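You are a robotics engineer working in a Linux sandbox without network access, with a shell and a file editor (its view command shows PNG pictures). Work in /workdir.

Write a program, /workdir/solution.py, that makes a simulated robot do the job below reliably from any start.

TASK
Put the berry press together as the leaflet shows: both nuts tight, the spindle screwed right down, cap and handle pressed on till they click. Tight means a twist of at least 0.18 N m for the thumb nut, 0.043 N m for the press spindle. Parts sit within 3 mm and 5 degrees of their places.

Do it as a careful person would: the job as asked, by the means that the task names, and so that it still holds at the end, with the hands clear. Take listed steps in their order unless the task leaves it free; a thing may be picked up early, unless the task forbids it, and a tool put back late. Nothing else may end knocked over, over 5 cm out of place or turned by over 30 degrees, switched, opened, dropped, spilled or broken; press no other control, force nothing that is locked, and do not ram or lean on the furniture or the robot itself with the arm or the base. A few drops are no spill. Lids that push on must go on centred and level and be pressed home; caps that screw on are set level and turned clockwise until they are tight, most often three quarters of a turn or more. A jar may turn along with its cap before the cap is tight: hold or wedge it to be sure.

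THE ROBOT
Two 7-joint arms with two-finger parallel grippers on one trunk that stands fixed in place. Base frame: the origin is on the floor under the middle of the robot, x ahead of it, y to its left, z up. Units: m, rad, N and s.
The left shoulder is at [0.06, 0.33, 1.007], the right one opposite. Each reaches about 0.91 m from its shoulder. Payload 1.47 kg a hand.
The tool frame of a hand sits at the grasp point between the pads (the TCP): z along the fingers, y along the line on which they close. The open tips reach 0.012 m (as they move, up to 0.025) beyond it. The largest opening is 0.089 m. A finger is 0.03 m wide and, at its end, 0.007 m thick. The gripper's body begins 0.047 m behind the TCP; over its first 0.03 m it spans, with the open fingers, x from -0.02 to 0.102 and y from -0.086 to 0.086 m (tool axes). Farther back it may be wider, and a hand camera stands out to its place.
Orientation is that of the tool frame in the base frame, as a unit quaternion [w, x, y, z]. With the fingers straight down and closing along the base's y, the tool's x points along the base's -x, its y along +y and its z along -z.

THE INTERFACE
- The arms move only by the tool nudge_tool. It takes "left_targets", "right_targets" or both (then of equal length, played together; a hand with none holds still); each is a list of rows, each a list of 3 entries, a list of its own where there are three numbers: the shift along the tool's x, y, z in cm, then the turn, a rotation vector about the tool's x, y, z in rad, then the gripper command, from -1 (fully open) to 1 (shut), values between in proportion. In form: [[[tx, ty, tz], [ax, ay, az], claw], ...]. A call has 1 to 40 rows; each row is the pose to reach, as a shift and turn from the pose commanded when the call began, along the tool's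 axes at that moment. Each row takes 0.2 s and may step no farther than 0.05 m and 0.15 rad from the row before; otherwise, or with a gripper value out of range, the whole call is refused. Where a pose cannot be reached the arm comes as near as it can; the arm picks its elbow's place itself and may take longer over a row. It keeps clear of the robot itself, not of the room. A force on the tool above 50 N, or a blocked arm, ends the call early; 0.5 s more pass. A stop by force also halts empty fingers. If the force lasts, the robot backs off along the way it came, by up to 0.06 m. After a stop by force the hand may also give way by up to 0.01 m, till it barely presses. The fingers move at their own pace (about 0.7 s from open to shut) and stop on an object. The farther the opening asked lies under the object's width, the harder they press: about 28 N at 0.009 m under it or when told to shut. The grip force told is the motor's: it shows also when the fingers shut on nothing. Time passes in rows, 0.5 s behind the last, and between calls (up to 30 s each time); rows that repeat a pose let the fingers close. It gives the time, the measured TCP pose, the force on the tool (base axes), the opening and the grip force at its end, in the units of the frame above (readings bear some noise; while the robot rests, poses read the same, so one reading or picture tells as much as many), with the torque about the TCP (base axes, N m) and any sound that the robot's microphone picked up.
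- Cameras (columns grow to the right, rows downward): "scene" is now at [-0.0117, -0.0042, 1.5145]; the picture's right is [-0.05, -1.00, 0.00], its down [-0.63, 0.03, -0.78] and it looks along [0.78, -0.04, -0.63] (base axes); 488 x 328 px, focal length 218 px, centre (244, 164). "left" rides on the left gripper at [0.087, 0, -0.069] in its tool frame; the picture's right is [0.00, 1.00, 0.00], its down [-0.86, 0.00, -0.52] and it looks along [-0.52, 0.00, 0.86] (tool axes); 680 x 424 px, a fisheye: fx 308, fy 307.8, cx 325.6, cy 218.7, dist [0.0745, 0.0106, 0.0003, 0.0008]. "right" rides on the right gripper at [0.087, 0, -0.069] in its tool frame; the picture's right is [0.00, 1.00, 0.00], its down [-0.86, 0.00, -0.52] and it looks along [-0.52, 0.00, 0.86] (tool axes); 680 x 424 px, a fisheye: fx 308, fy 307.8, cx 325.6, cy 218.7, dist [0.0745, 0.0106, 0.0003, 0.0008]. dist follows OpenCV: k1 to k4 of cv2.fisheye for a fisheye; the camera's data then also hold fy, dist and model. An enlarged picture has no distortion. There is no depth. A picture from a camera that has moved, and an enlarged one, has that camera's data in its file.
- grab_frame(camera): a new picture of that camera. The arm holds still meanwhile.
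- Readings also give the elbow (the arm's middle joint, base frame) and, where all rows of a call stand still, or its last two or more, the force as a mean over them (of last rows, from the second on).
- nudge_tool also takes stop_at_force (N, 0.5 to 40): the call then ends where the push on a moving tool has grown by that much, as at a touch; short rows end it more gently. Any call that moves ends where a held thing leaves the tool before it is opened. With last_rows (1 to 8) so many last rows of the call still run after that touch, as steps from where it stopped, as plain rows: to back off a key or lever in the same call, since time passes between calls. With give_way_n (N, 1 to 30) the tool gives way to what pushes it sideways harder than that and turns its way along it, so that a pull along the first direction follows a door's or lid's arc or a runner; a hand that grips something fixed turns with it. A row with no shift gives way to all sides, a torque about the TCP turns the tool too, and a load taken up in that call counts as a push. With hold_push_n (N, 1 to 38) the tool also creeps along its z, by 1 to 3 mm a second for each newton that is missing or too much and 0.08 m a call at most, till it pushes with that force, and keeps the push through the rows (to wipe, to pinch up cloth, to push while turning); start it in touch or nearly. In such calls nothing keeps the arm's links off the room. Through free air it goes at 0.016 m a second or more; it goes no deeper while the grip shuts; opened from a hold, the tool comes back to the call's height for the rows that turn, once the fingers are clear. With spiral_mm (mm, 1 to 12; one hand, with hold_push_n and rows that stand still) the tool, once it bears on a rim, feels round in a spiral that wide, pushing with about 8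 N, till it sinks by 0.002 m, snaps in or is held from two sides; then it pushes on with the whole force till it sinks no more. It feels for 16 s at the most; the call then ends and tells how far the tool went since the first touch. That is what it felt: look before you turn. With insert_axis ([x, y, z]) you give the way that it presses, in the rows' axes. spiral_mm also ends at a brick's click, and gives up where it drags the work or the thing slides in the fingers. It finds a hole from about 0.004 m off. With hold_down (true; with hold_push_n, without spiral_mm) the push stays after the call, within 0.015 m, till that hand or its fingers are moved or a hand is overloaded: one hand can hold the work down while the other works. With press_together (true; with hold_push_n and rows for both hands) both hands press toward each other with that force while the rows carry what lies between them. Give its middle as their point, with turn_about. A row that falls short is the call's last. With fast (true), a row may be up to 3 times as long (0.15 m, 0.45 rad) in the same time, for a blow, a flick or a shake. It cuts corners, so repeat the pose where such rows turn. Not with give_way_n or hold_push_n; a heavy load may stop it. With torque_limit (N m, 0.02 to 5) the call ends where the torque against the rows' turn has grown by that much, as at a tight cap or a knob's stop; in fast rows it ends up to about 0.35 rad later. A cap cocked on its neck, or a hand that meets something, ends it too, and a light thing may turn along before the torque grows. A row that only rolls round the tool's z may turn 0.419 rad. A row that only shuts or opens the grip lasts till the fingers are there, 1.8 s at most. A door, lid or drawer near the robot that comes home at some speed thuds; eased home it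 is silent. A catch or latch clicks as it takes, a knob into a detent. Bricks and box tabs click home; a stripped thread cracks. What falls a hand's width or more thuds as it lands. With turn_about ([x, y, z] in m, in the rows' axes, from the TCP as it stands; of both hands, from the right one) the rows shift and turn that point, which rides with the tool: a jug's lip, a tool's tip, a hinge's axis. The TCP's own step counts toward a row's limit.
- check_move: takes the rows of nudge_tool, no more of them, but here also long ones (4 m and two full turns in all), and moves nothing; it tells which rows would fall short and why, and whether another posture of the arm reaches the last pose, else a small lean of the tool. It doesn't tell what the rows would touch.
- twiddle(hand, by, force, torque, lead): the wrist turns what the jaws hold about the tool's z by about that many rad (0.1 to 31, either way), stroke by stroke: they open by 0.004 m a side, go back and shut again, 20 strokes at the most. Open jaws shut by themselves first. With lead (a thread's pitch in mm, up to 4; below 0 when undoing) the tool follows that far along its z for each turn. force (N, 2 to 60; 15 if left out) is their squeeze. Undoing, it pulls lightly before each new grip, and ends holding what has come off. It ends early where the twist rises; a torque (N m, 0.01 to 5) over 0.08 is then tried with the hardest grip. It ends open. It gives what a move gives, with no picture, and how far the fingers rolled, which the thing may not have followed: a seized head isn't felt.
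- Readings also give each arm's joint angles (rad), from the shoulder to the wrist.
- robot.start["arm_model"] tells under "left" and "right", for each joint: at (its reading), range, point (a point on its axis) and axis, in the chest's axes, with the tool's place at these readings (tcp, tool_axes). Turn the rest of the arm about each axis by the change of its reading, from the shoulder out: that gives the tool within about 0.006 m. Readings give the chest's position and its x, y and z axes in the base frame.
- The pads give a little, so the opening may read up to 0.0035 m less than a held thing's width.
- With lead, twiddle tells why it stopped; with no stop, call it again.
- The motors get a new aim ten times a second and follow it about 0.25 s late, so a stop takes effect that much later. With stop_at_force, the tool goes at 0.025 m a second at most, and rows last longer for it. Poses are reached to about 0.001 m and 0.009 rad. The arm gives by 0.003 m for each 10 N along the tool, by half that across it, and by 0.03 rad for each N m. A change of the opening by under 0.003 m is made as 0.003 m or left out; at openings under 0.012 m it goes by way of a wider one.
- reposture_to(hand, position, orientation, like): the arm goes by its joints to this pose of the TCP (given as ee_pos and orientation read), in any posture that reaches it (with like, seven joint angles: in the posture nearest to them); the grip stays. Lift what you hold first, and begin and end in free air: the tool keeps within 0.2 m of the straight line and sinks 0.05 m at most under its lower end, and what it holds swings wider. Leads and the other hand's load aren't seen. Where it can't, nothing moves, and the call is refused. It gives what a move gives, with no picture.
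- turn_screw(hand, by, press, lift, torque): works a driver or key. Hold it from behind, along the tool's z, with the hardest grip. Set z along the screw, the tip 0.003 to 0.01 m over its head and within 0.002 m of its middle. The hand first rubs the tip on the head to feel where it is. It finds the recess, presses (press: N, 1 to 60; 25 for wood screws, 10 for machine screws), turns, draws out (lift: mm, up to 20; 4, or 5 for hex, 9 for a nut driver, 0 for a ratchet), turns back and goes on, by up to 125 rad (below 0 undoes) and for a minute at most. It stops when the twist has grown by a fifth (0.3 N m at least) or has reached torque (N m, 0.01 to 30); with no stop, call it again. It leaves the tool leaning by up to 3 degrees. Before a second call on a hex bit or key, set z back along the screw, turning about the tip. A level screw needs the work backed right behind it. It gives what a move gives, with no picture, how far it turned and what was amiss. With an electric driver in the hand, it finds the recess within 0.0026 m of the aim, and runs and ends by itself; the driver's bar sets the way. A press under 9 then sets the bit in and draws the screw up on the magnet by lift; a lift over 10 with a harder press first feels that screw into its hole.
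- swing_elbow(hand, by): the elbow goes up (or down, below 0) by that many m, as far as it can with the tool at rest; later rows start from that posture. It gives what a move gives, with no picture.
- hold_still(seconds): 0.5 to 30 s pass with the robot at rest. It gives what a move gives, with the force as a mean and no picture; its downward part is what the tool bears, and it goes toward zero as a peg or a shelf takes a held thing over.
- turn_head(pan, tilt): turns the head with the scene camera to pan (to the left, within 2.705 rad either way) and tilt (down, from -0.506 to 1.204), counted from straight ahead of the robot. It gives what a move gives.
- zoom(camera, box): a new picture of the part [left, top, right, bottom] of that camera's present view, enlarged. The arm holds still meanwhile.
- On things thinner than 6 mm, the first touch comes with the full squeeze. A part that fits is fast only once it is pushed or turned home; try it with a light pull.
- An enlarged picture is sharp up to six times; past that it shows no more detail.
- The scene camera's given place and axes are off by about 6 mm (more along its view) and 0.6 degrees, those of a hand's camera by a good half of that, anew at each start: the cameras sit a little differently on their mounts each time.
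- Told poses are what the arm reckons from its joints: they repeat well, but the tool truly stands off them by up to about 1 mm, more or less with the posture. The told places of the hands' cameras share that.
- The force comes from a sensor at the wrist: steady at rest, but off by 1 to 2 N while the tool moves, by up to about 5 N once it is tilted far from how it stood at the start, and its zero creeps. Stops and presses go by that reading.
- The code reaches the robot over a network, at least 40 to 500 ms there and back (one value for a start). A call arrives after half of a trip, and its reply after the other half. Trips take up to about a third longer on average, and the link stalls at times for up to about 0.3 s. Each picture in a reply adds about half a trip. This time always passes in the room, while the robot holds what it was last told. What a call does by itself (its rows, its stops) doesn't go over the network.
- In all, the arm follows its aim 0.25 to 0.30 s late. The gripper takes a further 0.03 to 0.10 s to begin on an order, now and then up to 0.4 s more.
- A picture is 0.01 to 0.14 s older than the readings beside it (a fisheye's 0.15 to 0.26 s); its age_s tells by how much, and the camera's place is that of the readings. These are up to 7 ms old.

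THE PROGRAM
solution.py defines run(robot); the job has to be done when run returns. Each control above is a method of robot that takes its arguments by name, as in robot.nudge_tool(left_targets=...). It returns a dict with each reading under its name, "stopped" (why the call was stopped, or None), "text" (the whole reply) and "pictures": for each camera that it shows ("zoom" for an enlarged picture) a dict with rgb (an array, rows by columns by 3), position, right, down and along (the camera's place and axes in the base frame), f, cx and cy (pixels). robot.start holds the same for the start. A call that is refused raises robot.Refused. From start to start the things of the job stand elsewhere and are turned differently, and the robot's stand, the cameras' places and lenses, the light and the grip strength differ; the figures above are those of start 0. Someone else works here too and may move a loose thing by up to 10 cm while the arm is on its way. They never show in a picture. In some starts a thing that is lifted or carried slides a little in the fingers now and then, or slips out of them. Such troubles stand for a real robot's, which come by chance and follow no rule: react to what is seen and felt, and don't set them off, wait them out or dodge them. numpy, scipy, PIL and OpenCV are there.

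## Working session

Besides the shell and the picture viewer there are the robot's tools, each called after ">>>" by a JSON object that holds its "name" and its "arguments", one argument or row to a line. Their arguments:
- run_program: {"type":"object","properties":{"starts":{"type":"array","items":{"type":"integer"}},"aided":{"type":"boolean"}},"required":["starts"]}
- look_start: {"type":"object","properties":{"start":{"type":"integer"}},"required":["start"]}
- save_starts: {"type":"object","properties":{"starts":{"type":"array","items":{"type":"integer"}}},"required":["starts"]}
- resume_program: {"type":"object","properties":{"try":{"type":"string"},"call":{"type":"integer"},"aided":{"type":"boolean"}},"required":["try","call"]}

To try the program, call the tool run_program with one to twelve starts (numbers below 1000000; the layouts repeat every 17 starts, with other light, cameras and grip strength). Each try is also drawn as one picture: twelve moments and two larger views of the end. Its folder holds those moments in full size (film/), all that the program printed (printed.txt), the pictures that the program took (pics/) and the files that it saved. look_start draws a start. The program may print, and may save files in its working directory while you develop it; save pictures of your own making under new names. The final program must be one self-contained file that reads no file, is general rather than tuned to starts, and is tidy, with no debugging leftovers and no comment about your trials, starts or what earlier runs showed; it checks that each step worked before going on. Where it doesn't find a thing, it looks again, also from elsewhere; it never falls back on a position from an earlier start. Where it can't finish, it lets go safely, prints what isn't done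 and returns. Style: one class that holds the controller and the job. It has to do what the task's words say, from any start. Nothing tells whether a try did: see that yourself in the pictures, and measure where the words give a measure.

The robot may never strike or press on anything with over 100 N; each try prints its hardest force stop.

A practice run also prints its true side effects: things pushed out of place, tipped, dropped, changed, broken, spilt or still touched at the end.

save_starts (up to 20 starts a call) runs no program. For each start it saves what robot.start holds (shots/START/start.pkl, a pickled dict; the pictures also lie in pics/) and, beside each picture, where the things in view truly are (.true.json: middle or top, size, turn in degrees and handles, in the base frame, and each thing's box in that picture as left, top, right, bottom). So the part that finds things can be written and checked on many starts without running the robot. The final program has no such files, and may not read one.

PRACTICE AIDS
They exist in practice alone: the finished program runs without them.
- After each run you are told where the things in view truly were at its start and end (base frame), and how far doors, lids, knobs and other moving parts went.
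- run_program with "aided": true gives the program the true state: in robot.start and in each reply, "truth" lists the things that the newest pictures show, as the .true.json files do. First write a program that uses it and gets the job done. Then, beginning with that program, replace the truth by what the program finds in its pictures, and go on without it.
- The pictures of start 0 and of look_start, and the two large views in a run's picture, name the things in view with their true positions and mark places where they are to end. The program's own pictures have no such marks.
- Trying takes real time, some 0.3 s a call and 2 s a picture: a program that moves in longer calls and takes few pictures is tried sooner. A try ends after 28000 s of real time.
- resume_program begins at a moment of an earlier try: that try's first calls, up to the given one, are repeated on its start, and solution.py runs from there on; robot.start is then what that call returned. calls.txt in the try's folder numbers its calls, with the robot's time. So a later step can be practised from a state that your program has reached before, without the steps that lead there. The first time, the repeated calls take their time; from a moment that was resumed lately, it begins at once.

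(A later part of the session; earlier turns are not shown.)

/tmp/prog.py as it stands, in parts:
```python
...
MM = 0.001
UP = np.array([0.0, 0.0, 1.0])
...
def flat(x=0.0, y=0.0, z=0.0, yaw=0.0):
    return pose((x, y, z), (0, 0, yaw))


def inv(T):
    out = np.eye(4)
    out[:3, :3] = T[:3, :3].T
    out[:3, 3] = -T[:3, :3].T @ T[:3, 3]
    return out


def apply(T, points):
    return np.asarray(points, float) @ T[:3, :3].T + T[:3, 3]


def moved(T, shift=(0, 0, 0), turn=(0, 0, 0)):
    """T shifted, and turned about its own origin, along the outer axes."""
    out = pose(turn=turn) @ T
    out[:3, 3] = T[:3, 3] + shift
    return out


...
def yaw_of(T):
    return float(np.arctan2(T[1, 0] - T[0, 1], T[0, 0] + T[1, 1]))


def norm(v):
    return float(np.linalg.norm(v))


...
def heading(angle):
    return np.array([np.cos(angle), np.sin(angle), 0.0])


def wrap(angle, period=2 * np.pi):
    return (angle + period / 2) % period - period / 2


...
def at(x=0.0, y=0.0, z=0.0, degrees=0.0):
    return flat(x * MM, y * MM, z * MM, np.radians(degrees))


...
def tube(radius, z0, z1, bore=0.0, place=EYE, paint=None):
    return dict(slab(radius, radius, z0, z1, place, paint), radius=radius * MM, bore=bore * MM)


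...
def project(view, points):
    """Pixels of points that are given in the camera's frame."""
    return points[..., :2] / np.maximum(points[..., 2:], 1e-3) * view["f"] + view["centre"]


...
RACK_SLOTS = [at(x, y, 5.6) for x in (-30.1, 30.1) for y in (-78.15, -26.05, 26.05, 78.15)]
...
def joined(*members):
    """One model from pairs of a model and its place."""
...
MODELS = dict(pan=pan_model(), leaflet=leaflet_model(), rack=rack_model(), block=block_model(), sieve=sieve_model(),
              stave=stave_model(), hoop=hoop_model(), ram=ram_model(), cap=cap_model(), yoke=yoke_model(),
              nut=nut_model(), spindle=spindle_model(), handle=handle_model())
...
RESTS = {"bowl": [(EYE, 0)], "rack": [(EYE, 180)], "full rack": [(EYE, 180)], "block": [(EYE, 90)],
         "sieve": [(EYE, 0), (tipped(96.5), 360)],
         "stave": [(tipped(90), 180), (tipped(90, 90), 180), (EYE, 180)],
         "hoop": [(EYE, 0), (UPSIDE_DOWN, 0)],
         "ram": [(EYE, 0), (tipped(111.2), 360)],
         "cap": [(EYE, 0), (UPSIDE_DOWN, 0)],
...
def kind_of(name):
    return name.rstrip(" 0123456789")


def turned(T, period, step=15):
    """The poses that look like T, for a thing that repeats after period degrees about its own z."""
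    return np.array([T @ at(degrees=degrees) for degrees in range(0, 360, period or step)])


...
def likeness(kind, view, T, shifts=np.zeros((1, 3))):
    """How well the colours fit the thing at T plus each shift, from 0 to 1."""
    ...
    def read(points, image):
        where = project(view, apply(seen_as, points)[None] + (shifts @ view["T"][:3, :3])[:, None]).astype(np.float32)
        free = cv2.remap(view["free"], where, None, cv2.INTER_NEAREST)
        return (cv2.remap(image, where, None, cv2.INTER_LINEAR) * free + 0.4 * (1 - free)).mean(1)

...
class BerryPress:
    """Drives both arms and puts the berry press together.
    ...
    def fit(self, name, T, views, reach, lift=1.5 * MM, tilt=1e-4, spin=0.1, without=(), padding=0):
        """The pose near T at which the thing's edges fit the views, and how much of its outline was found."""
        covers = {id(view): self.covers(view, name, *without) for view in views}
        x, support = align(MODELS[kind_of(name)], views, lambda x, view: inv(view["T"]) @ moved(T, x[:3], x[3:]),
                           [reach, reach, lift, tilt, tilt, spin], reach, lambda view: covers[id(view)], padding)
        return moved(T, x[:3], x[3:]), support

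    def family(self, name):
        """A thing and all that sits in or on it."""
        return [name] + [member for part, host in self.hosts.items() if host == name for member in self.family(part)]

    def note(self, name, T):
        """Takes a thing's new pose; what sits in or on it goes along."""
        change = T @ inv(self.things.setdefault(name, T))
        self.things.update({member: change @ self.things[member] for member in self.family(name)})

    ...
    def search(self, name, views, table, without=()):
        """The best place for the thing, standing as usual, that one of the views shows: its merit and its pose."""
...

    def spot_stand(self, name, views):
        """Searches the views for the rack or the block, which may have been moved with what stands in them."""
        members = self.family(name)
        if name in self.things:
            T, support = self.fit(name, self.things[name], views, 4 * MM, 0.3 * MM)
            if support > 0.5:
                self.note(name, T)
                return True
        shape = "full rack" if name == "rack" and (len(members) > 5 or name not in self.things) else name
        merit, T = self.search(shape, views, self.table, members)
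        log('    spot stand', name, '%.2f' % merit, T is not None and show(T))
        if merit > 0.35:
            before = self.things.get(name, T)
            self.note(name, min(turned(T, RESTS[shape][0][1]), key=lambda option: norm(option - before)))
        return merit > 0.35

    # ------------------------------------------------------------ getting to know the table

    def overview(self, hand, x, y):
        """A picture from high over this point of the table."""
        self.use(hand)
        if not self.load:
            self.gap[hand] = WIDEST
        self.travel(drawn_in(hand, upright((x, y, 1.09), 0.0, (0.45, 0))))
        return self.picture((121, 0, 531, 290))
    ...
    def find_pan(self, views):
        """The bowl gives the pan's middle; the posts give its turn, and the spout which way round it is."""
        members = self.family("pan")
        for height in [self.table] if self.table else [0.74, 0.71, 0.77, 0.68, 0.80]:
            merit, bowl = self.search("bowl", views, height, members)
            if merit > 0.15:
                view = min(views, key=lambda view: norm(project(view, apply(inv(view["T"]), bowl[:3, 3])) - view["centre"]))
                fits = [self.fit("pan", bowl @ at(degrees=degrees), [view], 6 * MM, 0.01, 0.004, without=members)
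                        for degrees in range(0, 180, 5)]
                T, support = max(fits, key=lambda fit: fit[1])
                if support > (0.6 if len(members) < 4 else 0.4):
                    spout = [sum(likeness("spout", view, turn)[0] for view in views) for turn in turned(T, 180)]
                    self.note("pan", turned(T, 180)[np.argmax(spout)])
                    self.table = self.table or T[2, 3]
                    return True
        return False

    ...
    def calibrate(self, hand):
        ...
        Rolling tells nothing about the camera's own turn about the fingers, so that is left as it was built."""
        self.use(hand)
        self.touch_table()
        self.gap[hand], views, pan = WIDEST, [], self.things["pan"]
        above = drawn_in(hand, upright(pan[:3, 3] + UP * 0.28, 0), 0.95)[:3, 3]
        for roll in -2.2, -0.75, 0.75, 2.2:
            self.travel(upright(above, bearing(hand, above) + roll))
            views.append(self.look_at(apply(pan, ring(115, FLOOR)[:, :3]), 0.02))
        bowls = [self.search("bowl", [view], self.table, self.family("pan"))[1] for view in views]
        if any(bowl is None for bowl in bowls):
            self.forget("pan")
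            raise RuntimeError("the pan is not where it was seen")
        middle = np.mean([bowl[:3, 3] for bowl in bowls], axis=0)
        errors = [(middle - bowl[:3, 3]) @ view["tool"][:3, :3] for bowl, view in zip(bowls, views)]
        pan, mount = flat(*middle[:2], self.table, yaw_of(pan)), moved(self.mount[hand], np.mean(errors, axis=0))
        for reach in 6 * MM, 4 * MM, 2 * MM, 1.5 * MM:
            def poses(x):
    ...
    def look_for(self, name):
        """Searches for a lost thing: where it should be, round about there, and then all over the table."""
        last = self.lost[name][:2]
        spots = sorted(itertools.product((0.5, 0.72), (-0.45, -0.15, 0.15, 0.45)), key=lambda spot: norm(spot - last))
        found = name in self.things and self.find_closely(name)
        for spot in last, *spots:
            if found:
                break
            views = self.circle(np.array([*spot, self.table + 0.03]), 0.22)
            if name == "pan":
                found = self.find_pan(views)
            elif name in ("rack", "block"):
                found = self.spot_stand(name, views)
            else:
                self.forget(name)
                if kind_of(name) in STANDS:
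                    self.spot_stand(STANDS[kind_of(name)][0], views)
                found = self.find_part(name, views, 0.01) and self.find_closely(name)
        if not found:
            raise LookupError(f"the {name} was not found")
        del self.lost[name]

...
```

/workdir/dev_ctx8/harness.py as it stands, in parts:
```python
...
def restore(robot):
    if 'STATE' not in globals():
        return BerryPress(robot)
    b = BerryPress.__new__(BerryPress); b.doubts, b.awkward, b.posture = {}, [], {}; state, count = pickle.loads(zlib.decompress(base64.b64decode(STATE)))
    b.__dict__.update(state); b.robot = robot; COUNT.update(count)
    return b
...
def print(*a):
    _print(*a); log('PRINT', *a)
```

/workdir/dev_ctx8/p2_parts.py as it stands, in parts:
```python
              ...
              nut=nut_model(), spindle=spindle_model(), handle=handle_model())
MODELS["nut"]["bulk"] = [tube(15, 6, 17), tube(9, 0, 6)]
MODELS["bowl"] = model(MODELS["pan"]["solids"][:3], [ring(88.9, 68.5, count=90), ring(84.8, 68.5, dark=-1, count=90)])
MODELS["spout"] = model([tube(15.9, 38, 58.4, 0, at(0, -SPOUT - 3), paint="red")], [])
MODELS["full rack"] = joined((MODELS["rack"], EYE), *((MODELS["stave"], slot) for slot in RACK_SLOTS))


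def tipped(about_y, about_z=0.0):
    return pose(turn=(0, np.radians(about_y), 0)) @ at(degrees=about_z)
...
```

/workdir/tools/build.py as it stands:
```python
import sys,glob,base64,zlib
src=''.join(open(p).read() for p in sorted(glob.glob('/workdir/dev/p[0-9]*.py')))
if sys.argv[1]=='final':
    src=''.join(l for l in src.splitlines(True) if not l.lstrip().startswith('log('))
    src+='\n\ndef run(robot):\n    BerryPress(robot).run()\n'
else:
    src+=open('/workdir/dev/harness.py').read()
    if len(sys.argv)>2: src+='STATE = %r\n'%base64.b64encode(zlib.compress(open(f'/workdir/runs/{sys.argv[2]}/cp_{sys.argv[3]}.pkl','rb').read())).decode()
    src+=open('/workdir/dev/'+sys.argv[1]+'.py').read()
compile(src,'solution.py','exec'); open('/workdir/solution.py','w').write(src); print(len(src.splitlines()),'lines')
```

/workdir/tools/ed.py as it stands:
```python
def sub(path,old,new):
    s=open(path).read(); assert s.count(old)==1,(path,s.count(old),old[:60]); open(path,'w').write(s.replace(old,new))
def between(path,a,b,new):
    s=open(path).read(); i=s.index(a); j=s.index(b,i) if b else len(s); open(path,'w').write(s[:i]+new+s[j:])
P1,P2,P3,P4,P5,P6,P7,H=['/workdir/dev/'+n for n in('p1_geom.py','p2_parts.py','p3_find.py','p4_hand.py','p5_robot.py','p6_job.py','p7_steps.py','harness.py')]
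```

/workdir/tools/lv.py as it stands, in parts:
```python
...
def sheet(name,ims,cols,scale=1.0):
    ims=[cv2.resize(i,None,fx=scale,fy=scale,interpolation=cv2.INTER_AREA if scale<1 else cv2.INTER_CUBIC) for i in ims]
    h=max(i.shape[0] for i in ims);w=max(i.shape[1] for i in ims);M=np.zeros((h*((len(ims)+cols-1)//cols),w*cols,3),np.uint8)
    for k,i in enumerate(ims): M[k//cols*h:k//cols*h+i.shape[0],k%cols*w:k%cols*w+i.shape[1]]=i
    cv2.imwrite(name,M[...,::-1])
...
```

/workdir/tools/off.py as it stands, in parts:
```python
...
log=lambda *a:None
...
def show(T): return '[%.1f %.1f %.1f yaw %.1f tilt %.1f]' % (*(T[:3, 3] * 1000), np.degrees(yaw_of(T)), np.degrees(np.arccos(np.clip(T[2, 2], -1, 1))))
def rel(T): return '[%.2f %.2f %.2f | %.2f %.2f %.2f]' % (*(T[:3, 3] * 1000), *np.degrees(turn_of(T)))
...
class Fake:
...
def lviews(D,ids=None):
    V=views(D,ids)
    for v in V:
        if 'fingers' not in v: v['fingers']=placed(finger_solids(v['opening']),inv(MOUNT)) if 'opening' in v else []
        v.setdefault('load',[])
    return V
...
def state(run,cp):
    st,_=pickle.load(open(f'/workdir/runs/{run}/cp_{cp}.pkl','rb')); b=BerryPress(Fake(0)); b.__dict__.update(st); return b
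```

```bash
cd /workdir; cat > tools/t1.py <<'E'
from ed import *
sub(P2,'''MODELS["nut"]["bulk"] = [tube(15, 6, 17), tube(9, 0, 6)]
''','')
sub(P2,'''for slot in RACK_SLOTS))
''','''for slot in RACK_SLOTS))
# What a thing rests on, where that is not what is seen of it.
MODELS["nut"]["bulk"], MODELS["bowl"]["bulk"] = [tube(15, 6, 17), tube(9, 0, 6)], MODELS["pan"]["solids"]
''')
E
tools/py tools/t1.py; (timeout 550 tools/py tools/calall.py 0 "027_*" > /tmp/c0.txt & timeout 550 tools/py tools/calall.py 8 "027_*" > /tmp/c8.txt & wait); cat /tmp/c0.txt; echo "8 mm further off:"; cut -c1-120 /tmp/c8.txt; cat tools/det.py
```

```text
027_start76 r 548.0 -68.2 -89.6 s0.95 d[-3 -1  4] | l 548.1 -68.6 -89.8 s0.94 d[ 2 -2 -2]
027_start77 r 583.4 50.4 176.0 s0.94 d[ 0 -1  4] | l 583.8 50.6 176.3 s0.94 d[ 4  1 -8]
027_start78 r 625.3 103.3 -3.1 s0.74 d[ 1  0 -3] | l 626.2 102.8 -3.2 s0.92 d[4 4 5]
027_start79 r 635.0 30.1 -90.1 s0.95 d[ 3  0 -4] | l 635.1 30.0 -90.0 s0.95 d[ 4 -3 -2]
027_start80 r 703.4 -43.9 -91.9 s0.93 d[2 0 0] | l 704.0 -45.0 -92.0 s0.91 d[-2 -2  4]
027_start81 r 698.0 38.2 -83.0 s0.94 d[ 2  1 -1] | l 696.8 39.3 -82.6 s0.94 d[3 0 1]
027_start82 r 613.5 54.8 6.4 s0.92 d[ 1  0 -2] | l 613.3 55.2 6.5 s0.93 d[ 0  0 -1]
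027_start83 r 563.4 -6.4 90.7 s0.93 d[ 3  1 -4] | l 563.7 -6.5 90.7 s0.92 d[-2 -1  0]
027_start84 r 603.4 -25.2 -83.8 s0.93 d[3 0 1] | l 604.6 -25.5 -83.8 s0.94 d[ 4 -1  0]
027_start85 r 678.9 80.5 -88.5 s0.91 d[-1 -2  1] | l 678.6 80.9 -88.6 s0.91 d[1 2 3]
027_start88 r 583.5 89.6 -97.8 s0.93 d[ 4  0 -6] | l 582.4 90.1 -98.1 s0.94 d[-2  1  2]
027_start91 r 546.0 -20.4 2.0 s0.91 d[5 4 1]
8 mm further off:
027_start76 r 548.0 -68.2 -89.6 s0.95 d[-3 -1  4] | l 548.1 -68.6 -89.8 s0.94 d[ 2 -2 -2]
027_start77 r 583.5 50.3 176.1 s0.92 d[-1 -1  4] | l 583.8 50.6 176.3 s0.94 d[ 4  1 -8]
027_start78 r 625.3 103.3 -3.1 s0.74 d[ 1  0 -3] | l 626.2 102.8 -3.2 s0.92 d[4 4 5]
027_start79 r 635.0 30.1 -90.1 s0.95 d[ 3  0 -4] | l 635.1 30.0 -90.0 s0.95 d[ 4 -3 -2]
027_start80 r 703.4 -43.9 -91.9 s0.93 d[2 0 0] | l 704.0 -45.0 -92.0 s0.91 d[-2 -2  4]
027_start81 r 698.0 38.2 -83.0 s0.94 d[ 2  1 -1] | l 696.8 39.3 -82.6 s0.94 d[3 0 1]
027_start82 r 613.5 54.8 6.4 s0.92 d[ 1  0 -2] | l 613.3 55.2 6.5 s0.93 d[ 0  0 -1]
027_start83 r 563.4 -6.4 90.7 s0.93 d[ 3  1 -4] | l 563.7 -6.5 90.7 s0.92 d[-2 -1  0]
027_start84 r 603.4 -25.2 -83.8 s0.93 d[3 0 1] | l 604.6 -25.5 -83.8 s0.94 d[ 4 -1  0]
027_start85 r 678.9 80.5 -88.5 s0.91 d[-1 -2  1] | l 678.6 80.9 -88.6 s0.91 d[1 2 3]
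027_start88 r 583.5 89.6 -97.8 s0.93 d[ 4  0 -6] | l 582.4 90.1 -98.1 s0.94 d[-2  1  2]
027_start91 r 546.0 -20.4 2.0 s0.91 d[5 4 1]
from off import *
for r in sys.argv[1:]:
    s=int(r.split('start')[1]); V=lviews(r,[1,2,3,4] if '011' in r else [0,1,2,3]); tr=truth(s); b=BerryPress(Fake(s)); b.hand='right'; t=time.time()
    if '011' in r: V=[V[1],V[0],V[3],V[2]]
    b.tone={h:table_tone([v for v in V if v['camera']==h]) for h in SHOULDERS}
    S=BerryPress.search; M={}
    def search(name,*a,**k):
        r=S(b,name,*a,**k); M[name]=r[0]; return r
    b.search=search
    b.find_pan(V); b.find_top(V); b.find_leaflet(V[1::2]); b.find_things(V)
    out=[]
    for n,T in b.things.items():
        e=[(norm(U[:2,3]-T[:2,3]),np.degrees(wrap(yaw_of(U)-yaw_of(T)))) for k,U in tr if k==kind_of(n)]
        if e and (min(e)[0]>0.013 or n=='pan' and abs(min(e)[1])>3): out.append('BAD %s %.0f %.0f'%(n,min(e)[0]*1000,min(e)[1]))
    print(s,'t %.0f'%(time.time()-t),len(b.things),'z %.3f'%b.table,'leaf',show(b.things['leaflet']),'%.2f'%b.fit('leaflet',b.things['leaflet'],V[1::2],0.008)[1],' '.join('%s %.2f'%(k[:6],m) for k,m in M.items()),out,'edge %.2f'%(0.5-b.inside_top([0.5,0])))
    pickle.dump(dict(things=b.things,top=b.top,table=b.table,hosts=b.hosts),open(f'/workdir/v/world{s%17}.pkl','wb'))
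```

```bash
cd /workdir; cp -r v/world*.pkl /tmp/ ; sed -i "s/^    print(s,'t %.0f'.*/    print(s,len(b.things),'z %.3f'%b.table,'bowl %.2f'%M['bowl'],'min %.2f'%min(M.values()),out,end='; ',flush=True)/" tools/det.py; (timeout 570 tools/py tools/det.py runs/027_* > /tmp/d1.txt & timeout 570 tools/py tools/det.py runs/025_* runs/024_* > /tmp/d2.txt & wait); cat /tmp/d1.txt; echo; cat /tmp/d2.txt; echo; grep CHECKPOINT runs/027_start83/log.txt | cut -c11-45 | tr '\n' ';'
cat > dev/e15.py <<'E'
def run(robot):
    b = restore(robot); b.reading.update({k: v for k, v in robot.start.items() if k != 'pictures'}); true = b.things['pan']
    for shift, yaw in ((0.05, 0.06, 0), 0.4), ((-0.02, -0.09, 0), -0.3):
        b.note('pan', moved(true, shift, UP * yaw)); b.lost['pan'] = b.things['pan'][:3, 3]
        try:
            b.look_for('pan'); print('found', rel(inv(true) @ b.things['pan']), len(b.family('pan')))
        except LookupError as e:
            print(e)
E
tools/py tools/lv.py runs/027_start88 3 0.6 $(grep "picture" runs/027_start88/log.txt | tail -3 | awk '{print $3}' | tail -2) $(grep -B1 "^CONFIRM hoop" runs/027_start88/log.txt | head -1 | awk '{print $3}')
```

```text
76 21 z 0.744 bowl 0.72 min 0.51 []; 77 21 z 0.730 bowl 0.67 min 0.41 []; 78 21 z 0.743 bowl 0.72 min 0.43 []; 79 21 z 0.737 bowl 0.67 min 0.56 []; 80 21 z 0.738 bowl 0.66 min 0.22 []; 81 21 z 0.738 bowl 0.64 min 0.56 []; 82 21 z 0.739 bowl 0.61 min 0.48 []; 83 21 z 0.735 bowl 0.58 min 0.47 []; 84 21 z 0.739 bowl 0.65 min 0.46 []; 85 21 z 0.743 bowl 0.57 min 0.51 []; 88 21 z 0.743 bowl 0.71 min 0.42 []; 91 21 z 0.739 bowl 0.57 min 0.45 []; 
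68 21 z 0.731 bowl 0.61 min 0.60 []; 69 21 z 0.735 bowl 0.68 min 0.58 []; 70 21 z 0.742 bowl 0.59 min 0.42 []; 71 21 z 0.747 bowl 0.68 min 0.48 []; 72 21 z 0.734 bowl 0.66 min 0.45 []; 73 21 z 0.734 bowl 0.64 min 0.48 []; 74 21 z 0.743 bowl 0.60 min 0.48 []; 75 21 z 0.737 bowl 0.66 min 0.50 []; 64 21 z 0.739 bowl 0.63 min 0.58 []; 65 21 z 0.737 bowl 0.65 min 0.53 []; 66 21 z 0.739 bowl 0.51 min 0.47 ['BAD sieve 14 161']; 67 21 z 0.733 bowl 0.68 min 0.42 []; 
 34 look over the table t=89 cpu 22; 34 bring the pan within reach t=89; 49 put the sieve in t=118 cpu 24; 64 put stave 1 in t=144 cpu 24; 79 put stave 2 in t=171 cpu 25; 94 put stave 3 in t=199 cpu 25; 109 put stave 4 in t=224 cpu 26; 125 put stave 5 in t=250 cpu 27; 140 put stave 6 in t=277 cpu 27; 155 put stave 7 in t=305 cpu 28; 170 put stave 8 in t=329 cpu 28; 185 put the hoop in t=356 cpu 29; 202 put the ram in t=389 cpu 30; 226 press the cap on t=426 cpu 31; 242 put the yoke on t=455 cpu 33; 262 screw nut 1 on t=644 cpu 34; 282 screw nut 2 on t=843 cpu 36; 312 screw the spindle down t=1005 ; 339 press the handle on t=1052 cpu;
```

View /workdir/v/a.png

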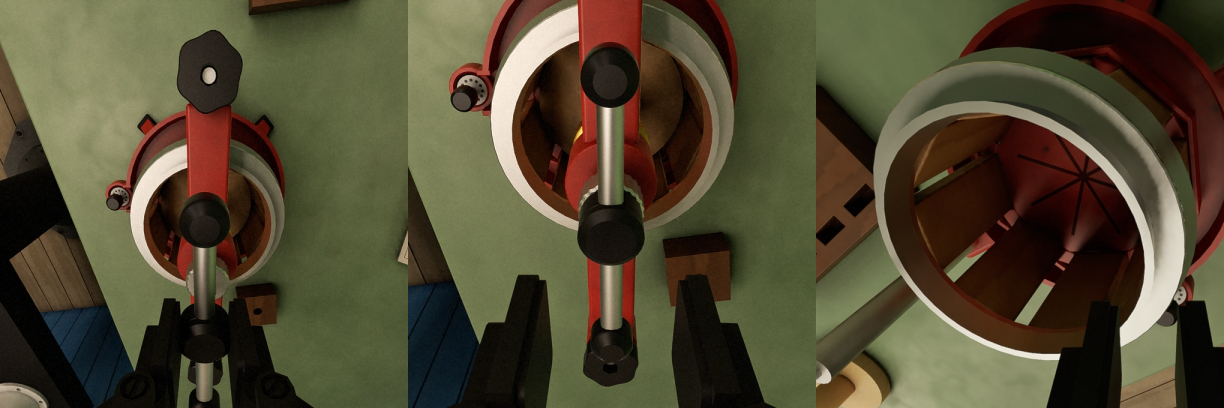

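```bash
cd /workdir; python3 tools/build.py e15 027_start83 242
```

```text
2104 lines
```

>>> {"name": "resume_program", "arguments": {
  "try": "027_start83",
  "call": 242
}}

```text
start 83: the program ran to its end; ended at 631 s after 66 calls; force stops 0; side effects: none; picture: runs/028_start83/film.png
truly, at the start (base frame, m): press pan middle [0.578, -0.006, 0.851], turned 91.0 degrees; spout sieve middle [0.382, 0.081, 0.76], turned 161.0 degrees; oak stave middle [0.685, 0.354, 0.793], turned -113.0 degrees; oak stave middle [0.664, 0.306, 0.793], turned -113.0 degrees; oak stave middle [0.643, 0.259, 0.793], turned -113.0 degrees; oak stave middle [0.623, 0.211, 0.793], turned -113.0 degrees; oak stave middle [0.74, 0.33, 0.793], turned -113.0 degrees; oak stave middle [0.719, 0.282, 0.793], turned -113.0 degrees; oak stave middle [0.698, 0.235, 0.793], turned -113.0 degrees; oak stave middle [0.678, 0.187, 0.793], turned -113.0 degrees; basket hoop middle [0.482, 0.206, 0.754], turned -93.0 degrees; press ram middle [0.443, 0.363, 0.791], turned 118.0 degrees; press yoke middle [0.696, -0.359, 0.753], turned 81.0 degrees; thrust cap middle [0.47, -0.202, 0.746], turned -133.0 degrees; thumb nut middle [0.581, -0.324, 0.748], turned -117.0 degrees; thumb nut middle [0.606, -0.393, 0.748], turned 139.0 degrees
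truly, at the end (base frame, m): press pan middle [0.578, -0.006, 0.851], turned 91.0 degrees; spout sieve middle [0.665, -0.005, 0.804], turned 176.0 degrees; oak stave middle [0.542, 0.044, 0.839], turned -157.0 degrees; oak stave middle [0.614, 0.015, 0.839], turned 113.0 degrees; oak stave middle [0.544, -0.057, 0.839], turned 158.0 degrees; oak stave middle [0.584, 0.045, 0.839], turned 158.0 degrees; oak stave middle [0.514, -0.028, 0.839], turned -67.0 degrees; oak stave middle [0.615, -0.027, 0.839], turned -111.0 degrees; oak stave middle [0.513, 0.014, 0.839], turned 68.0 degrees; oak stave middle [0.585, -0.057, 0.839], turned -157.0 degrees; basket hoop middle [0.566, -0.007, 0.887], turned -93.0 degrees; press ram middle [0.565, -0.007, 0.863], turned 90.0 degrees; press yoke middle [0.564, -0.006, 0.943], turned 91.0 degrees; thrust cap middle [0.565, -0.007, 0.912], turned -102.0 degrees; thumb nut middle [0.581, -0.324, 0.748], turned -117.0 degrees; thumb nut middle [0.606, -0.393, 0.748], turned 139.0 degrees
the pan was not found
found [-0.12 0.68 1.19 | 0.00 0.02 -0.11] 14
```

```bash
cd /workdir; cat > tools/t2.py <<'E'
from off import *
import copy
A=lviews('/workdir/runs/028_start83'); true=state('027_start83',242).things['pan']; print(len(A),show(true))
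for k in 0,3,6,27:
    V=A[k:k+3]; b=BerryPress(Fake(0)); b.__dict__.update(copy.deepcopy(V[-1]['state'])); mem=b.family('pan')
    m,T=b.search('bowl',V,b.table,mem); print(k,'bowl %.2f'%m,T is not None and show(T),'| at truth: like',['%.2f'%likeness('bowl',v,true)[0] for v in V],'bowl',['%.2f'%b.fit('bowl',true,[v],4*MM,without=mem)[1] for v in V],'pan',['%.2f'%b.fit('pan',true,[v],4*MM,without=mem)[1] for v in V],end=' ')
    b.note('pan',true); print('covered',['%.2f'%b.fit('pan',true,[v],4*MM)[1] for v in V])
sheet('/workdir/v/a.png',[v['rgb'] for v in A[:3]],3,0.5)
E
tools/py tools/t2.py
```

```text
30 [563.5 -6.5 740.1 yaw 90.8 tilt 0.2]
0 bowl 0.08 [561.5 17.9 740.0 yaw -0.0 tilt 0.0] | at truth: like ['0.33', '0.19', '0.32'] bowl ['0.55', '0.51', '0.54'] pan ['0.38', '0.44', '0.39'] covered ['0.91', '0.88', '0.80']
3 bowl 0.08 [432.2 -21.8 740.0 yaw 0.0 tilt 0.0] | at truth: like ['0.23', '0.25', '0.25'] bowl ['0.56', '0.56', '0.66'] pan ['0.41', '0.41', '0.48'] covered ['0.82', '0.84', '0.84']
6 bowl 0.10 [609.7 -136.5 740.0 yaw 0.0 tilt 0.0] | at truth: like ['0.20', '0.21', '0.31'] bowl ['0.67', '0.54', '0.61'] pan ['0.36', '0.34', '0.45'] covered ['0.85', '0.77', '0.84']
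27 bowl 0.20 [562.9 -5.7 740.1 yaw -0.0 tilt 0.0] | at truth: like ['0.34', '0.23', '0.21'] bowl ['0.57', '0.49', '0.58'] pan ['0.45', '0.42', '0.36'] covered ['0.88', '0.86', '0.87']
```

View /workdir/v/a.png

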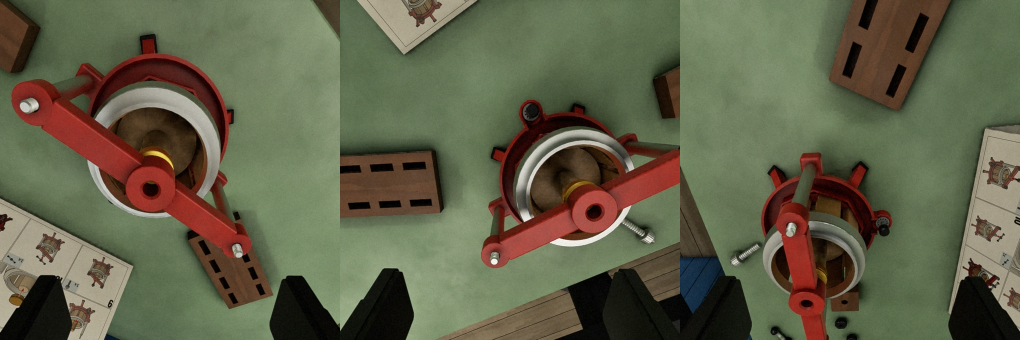

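```bash
cd /workdir; cat > tools/t1.py <<'E'
from ed import *
s=open(P5).read()
a=s.index("    def spot_stand(self"); b=s.index("    # ------------------------------------------------------------ getting to know")
s=s[:a]+'''    def as_built(self, name):
        """Makes a model of a thing with all that now sits in or on it, to be sought within a quarter turn; gives its name."""
        T, members = self.things[name], self.family(name)
        shape = f"({', '.join(members)})"
        MODELS[shape] = joined(*((MODELS[kind_of(member)], inv(T) @ self.things[member]) for member in members))
        RESTS[shape] = [(flat(yaw=yaw_of(T) - np.pi / 2), 180)]
        return shape

    def spot_stand(self, name, views):
        """Searches the views for the pan, the rack or the block, which may have been moved with all that is in them."""
        members, shape = self.family(name), "full rack" if name == "rack" else name
        if name in self.things:
            T, support = self.fit(name, self.things[name], views, 4 * MM, 0.3 * MM)
            if support > 0.5:
                self.note(name, T)
                return True
            shape = self.as_built(name)
        merit, T = self.search(shape, views, self.table, members)
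        log('    spot stand', name, '%.2f' % merit, T is not None and show(T))
        if merit > 0.3:
            self.note(name, self.fit(shape, T, views, 4 * MM, 0.3 * MM, without=members)[0] if name in self.things else T)
        return merit > 0.3

'''+s[b:]
open(P5,'w').write(s)
sub(P5,'''        members = self.family("pan")
        for height in [self.table]''','''        for height in [self.table]''')
sub(P5,'self.search("bowl", views, height, members)','self.search("bowl", views, height)')
sub(P5,'''                fits = [self.fit("pan", bowl @ at(degrees=degrees), [view], 6 * MM, 0.01, 0.004, without=members)
                        for degrees in range(0, 180, 5)]
''','''                fits = [self.fit("pan", T, [view], 6 * MM, 0.01, 0.004) for T in turned(bowl, 5)[:36]]
''')
sub(P5,'if support > (0.6 if len(members) < 4 else 0.4):','if support > 0.6:')
sub(P6,'''            if name == "pan":
                found = self.find_pan(views)
            elif name in ("rack", "block"):
''','''            if name in ("pan", "rack", "block"):
''')
sub(P6,'self.search("bowl", [view], self.table, self.family("pan"))','self.search("bowl", [view], self.table, ["pan"])')
E
tools/py tools/t1.py; cat > tools/t2.py <<'E'
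# moved stands, offline: every stored triple of wide search views
from off import *
import off,copy,re
got=[]; off.log=lambda *a: got.append(a[2]) if a[0].strip()=='spot stand' else None
rng=np.random.default_rng(1)
for run in sys.argv[1:]:
    L=open(f'/workdir/runs/{run}/log.txt').read(); ids=[int(i) for i,f in re.findall(r'picture (\d+) \w+ f=(\d+)',L)]
    if run.startswith('028'): A=lviews('/workdir/runs/'+run); sets=[A[k:k+3] for k in (0,3,6,27)]
    else:
        firsts=[int(m) for m in re.findall(r'> look_for[^\n]*\n(?:[^\n]*\n){1,8}?[^\n]*picture (\d+)',L)]; sets=[lviews('/workdir/runs/'+run,[k,k+1,k+2]) for k in firsts]
    for V in sets:
      out=[]
      for name in 'pan','rack','block':
        b=BerryPress(Fake(0)); b.__dict__.update(copy.deepcopy(V[-1]['state']))
        if run.startswith('028'): b.note('pan',state('027_start83',242).things['pan'])
        true=b.things[name]; vis=sum(((lambda p:(p>20).all() and (p<np.array(v['rgb'].shape[1::-1])-20).all())(project(v,apply(inv(v['T']),true[:3,3]+UP*0.03)))) for v in V)
        b.note(name,moved(true,heading(rng.uniform(0,7))*rng.uniform(0.02,0.1),UP*rng.uniform(-0.5,0.5))); got.clear(); t=time.time(); ok=b.spot_stand(name,V); d=inv(true)@b.things[name]
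        out.append('%s/%d v%d m%s %s'%(name[0],len(b.family(name)),vis,got[-1] if got else '-',('%.1fmm %.1f'%(norm(d[:3,3])*1000,np.degrees(wrap(yaw_of(d),np.pi/2 if name=='block' else 7)))) if ok else 'no'))
      print(run[-2:],' | '.join(out),flush=True)
E
(timeout 570 tools/py tools/t2.py 028_start83 027_start79 027_start85 > /tmp/d1.txt 2>&1 & timeout 570 tools/py tools/t2.py 025_start68 025_start72 021_start51 024_start65 > /tmp/d2.txt 2>&1 & wait); cat /tmp/d1.txt /tmp/d2.txt | cut -c1-150 | head -40
```

```text
83 p/14 v3 m0.41 0.6mm 0.1 | r/1 v2 m0.56 0.4mm -0.2 | b/1 v1 m0.48 1.3mm 0.7
83 p/14 v2 m0.34 1.1mm 0.3 | r/1 v3 m0.71 0.4mm 0.0 | b/1 v1 m0.20 no
83 p/14 v3 m0.29 no | r/1 v3 m0.67 0.5mm -0.3 | b/1 v1 m0.00 no
83 p/14 v3 m0.37 0.6mm 0.2 | r/1 v1 m0.32 35.2mm 0.3 | b/1 v3 m0.77 1.2mm 0.3
79 p/13 v1 m0.37 1.3mm -0.1 | r/1 v0 m0.18 no | b/1 v3 m0.79 0.8mm -0.6
85 p/11 v0 m0.00 no | r/1 v2 m0.67 2.3mm 0.5 | b/1 v0 m0.00 no
85 p/15 v0 m0.00 no | r/1 v0 m0.00 no | b/1 v0 m0.00 no
85 p/16 v0 m0.00 no | r/1 v0 m0.00 no | b/1 v0 m0.00 no
68 p/10 v3 m0.41 2.1mm 0.0 | r/1 v3 m0.59 1.7mm -0.3 | b/1 v0 m0.00 no
68 p/10 v0 m0.00 no | r/1 v0 m0.11 no | b/1 v0 m0.00 no
68 p/15 v1 m0.21 no | r/1 v0 m0.00 no | b/1 v3 m0.76 2.4mm -0.4
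68 p/16 v0 m0.00 no | r/1 v0 m0.00 no | b/1 v0 m0.01 no
68 p/16 v1 m0.25 no | r/1 v0 m0.00 no | b/1 v3 m0.81 1.3mm -0.5
72 p/1 v0 m0.00 no | r/9 v0 m0.00 no | b/1 v0 m0.00 no
72 p/11 v0 m0.00 no | r/1 v0 m0.05 no | b/1 v0 m0.00 no
51 p/9 v2 m0.63 1.2mm -0.1 | r/1 v1 m0.75 0.7mm -0.1 | b/1 v1 m0.76 0.5mm 0.1
65 p/1 v0 m0.00 no | r/9 v0 m0.05 no | b/1 v1 m0.65 2.0mm -0.7
65 p/1 v1 m0.48 1.2mm 0.3 | r/9 v0 m0.13 no | b/1 v3 m0.81 1.7mm -0.0
65 p/1 v1 m0.43 1.6mm 0.4 | r/9 v0 m0.07 no | b/1 v3 m0.80 1.4mm 0.0
65 p/1 v1 m0.13 no | r/9 v0 m0.06 no | b/1 v3 m0.80 1.3mm 0.3
65 p/1 v1 m0.03 no | r/9 v3 m0.51 1.3mm 0.1 | b/1 v0 m0.00 no
```

```bash
cd /workdir && ls && wc -l dev/p*.py && grep -n "def spot_stand" -A75 dev/p*.py | head -150
```

```text
dev
dev_ctx4
dev_ctx5
dev_ctx7
dev_ctx8
final_candidate_a.txt
pics
runs
shots
solution.py
start0
tools
v
   272 dev/p1_geom.py
   202 dev/p2_parts.py
   299 dev/p3_find.py
   138 dev/p4_hand.py
   384 dev/p5_robot.py
   570 dev/p6_job.py
   164 dev/p7_steps.py
  2029 total
dev/p5_robot.py:283:    def spot_stand(self, name, views):
dev/p5_robot.py-284-        """Searches the views for the pan, the rack or the block, which may have been moved with all that is in them."""
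dev/p5_robot.py-285-        members, shape = self.family(name), "full rack" if name == "rack" else name
dev/p5_robot.py-286-        if name in self.things:
dev/p5_robot.py-287-            T, support = self.fit(name, self.things[name], views, 4 * MM, 0.3 * MM)
dev/p5_robot.py-288-            if support > 0.5:
dev/p5_robot.py-289-                self.note(name, T)
dev/p5_robot.py-290-                return True
dev/p5_robot.py-291-            shape = self.as_built(name)
dev/p5_robot.py-292-        merit, T = self.search(shape, views, self.table, members)
dev/p5_robot.py-293-        log('    spot stand', name, '%.2f' % merit, T is not None and show(T))
dev/p5_robot.py-294-        if merit > 0.3:
dev/p5_robot.py-295-            self.note(name, self.fit(shape, T, views, 4 * MM, 0.3 * MM, without=members)[0] if name in self.things else T)
dev/p5_robot.py-296-        return merit > 0.3
dev/p5_robot.py-297-
dev/p5_robot.py-298-    # ------------------------------------------------------------ getting to know the table
dev/p5_robot.py-299-
dev/p5_robot.py-300-    def overview(self, hand, x, y):
dev/p5_robot.py-301-        """A picture from high over this point of the table."""
dev/p5_robot.py-302-        self.use(hand)
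dev/p5_robot.py-303-        if not self.load:
dev/p5_robot.py-304-            self.gap[hand] = WIDEST
dev/p5_robot.py-305-        self.travel(drawn_in(hand, upright((x, y, 1.09), 0.0, (0.45, 0))))
dev/p5_robot.py-306-        return self.picture((121, 0, 531, 290))
dev/p5_robot.py-307-
dev/p5_robot.py-308-    def sweep(self, x):
dev/p5_robot.py-309-        """Pictures of the whole table, from a row of points at that distance."""
dev/p5_robot.py-310-        views = []
dev/p5_robot.py-311-        for hand, side in ("left", 1), ("right", -1):
dev/p5_robot.py-312-            views += [self.overview(hand, x, side * y) for y in (0.42, 0.12)]
dev/p5_robot.py-313-            self.tone.setdefault(hand, table_tone(views[-2:]))
dev/p5_robot.py-314-        return views
dev/p5_robot.py-315-
dev/p5_robot.py-316-    def find_pan(self, views):
dev/p5_robot.py-317-        """The bowl gives the pan's middle; the posts give its turn, and the spout which way round it is."""
dev/p5_robot.py-318-        for height in [self.table] if self.table else [0.74, 0.71, 0.77, 0.68, 0.80]:
dev/p5_robot.py-319-            merit, bowl = self.search("bowl", views, height)
dev/p5_robot.py-320-            if merit > 0.15:
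dev/p5_robot.py-321-                view = min(views, key=lambda view: norm(project(view, apply(inv(view["T"]), bowl[:3, 3])) - view["centre"]))
dev/p5_robot.py-322-                fits = [self.fit("pan", T, [view], 6 * MM, 0.01, 0.004) for T in turned(bowl, 5)[:36]]
dev/p5_robot.py-323-                T, support = max(fits, key=lambda fit: fit[1])
dev/p5_robot.py-324-                if support > 0.6:
dev/p5_robot.py-325-                    spout = [sum(likeness("spout", view, turn)[0] for view in views) for turn in turned(T, 180)]
dev/p5_robot.py-326-                    self.note("pan", turned(T, 180)[np.argmax(spout)])
dev/p5_robot.py-327-                    self.table = self.table or T[2, 3]
dev/p5_robot.py-328-                    return True
dev/p5_robot.py-329-        return False
dev/p5_robot.py-330-
dev/p5_robot.py-331-    def find_leaflet(self, views):
dev/p5_robot.py-332-        """The leaflet stands in the way of the arms and shows pictures of the parts, so it has to be known."""
dev/p5_robot.py-333-        for view in views:
dev/p5_robot.py-334-            self.prepare(view, "leaflet")
dev/p5_robot.py-335-        shifts, found = np.mgrid[-0.3:0.3:0.012, -0.4:0.4:0.012, 0:1].reshape(3, -1).T, []
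dev/p5_robot.py-336-        for yaw in np.arange(-0.7, 0.7, 0.05):
dev/p5_robot.py-337-            T = flat(0.85, 0, self.table, yaw)
dev/p5_robot.py-338-            scores = sum(likeness("leaflet", view, T, shifts) for view in views)
dev/p5_robot.py-339-            found.append((scores.max(), moved(T, shifts[scores.argmax()])))
dev/p5_robot.py-340-        fits = [self.fit("leaflet", T, views, 0.025) for _, T in sorted(found, key=lambda guess: -guess[0])[:4]]
dev/p5_robot.py-341-        self.things["leaflet"] = self.fit("leaflet", max(fits, key=lambda fit: fit[1])[0], views, 0.008)[0]
dev/p5_robot.py-342-
dev/p5_robot.py-343-    def find_top(self, views):
dev/p5_robot.py-344-        spots = np.mgrid[0.2:1.1:0.01, -0.9:0.9:0.01, 0:1].T[0] + UP * self.table
dev/p5_robot.py-345-        bare = np.zeros(spots.shape[:2], bool)
dev/p5_robot.py-346-        for view in views:
dev/p5_robot.py-347-            where = project(view, apply(inv(view["T"]), spots)).astype(np.float32)
dev/p5_robot.py-348-            bare |= cv2.remap(cv2.blur(view["maps"]["table"], (9, 9)), where, None, cv2.INTER_NEAREST) > 0.9
dev/p5_robot.py-349-        pieces, _ = ndimage.label(bare)
dev/p5_robot.py-350-        self.top = spatial.ConvexHull(spots[pieces == np.bincount(pieces[bare]).argmax(), :2]).equations
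dev/p5_robot.py-351-
dev/p5_robot.py-352-    def inside_top(self, points):
dev/p5_robot.py-353-        """How far inside the table's edge each point lies."""
dev/p5_robot.py-354-        return -(np.asarray(points)[..., :2] @ self.top[:, :2].T + self.top[:, 2]).max(-1)
dev/p5_robot.py-355-
dev/p5_robot.py-356-    def find_things(self, views):
dev/p5_robot.py-357-        """Finds what is still missing, the surest matches first; gives whether all is known now."""
dev/p5_robot.py-358-        if "rack" not in self.things and self.spot_stand("rack", views):
```

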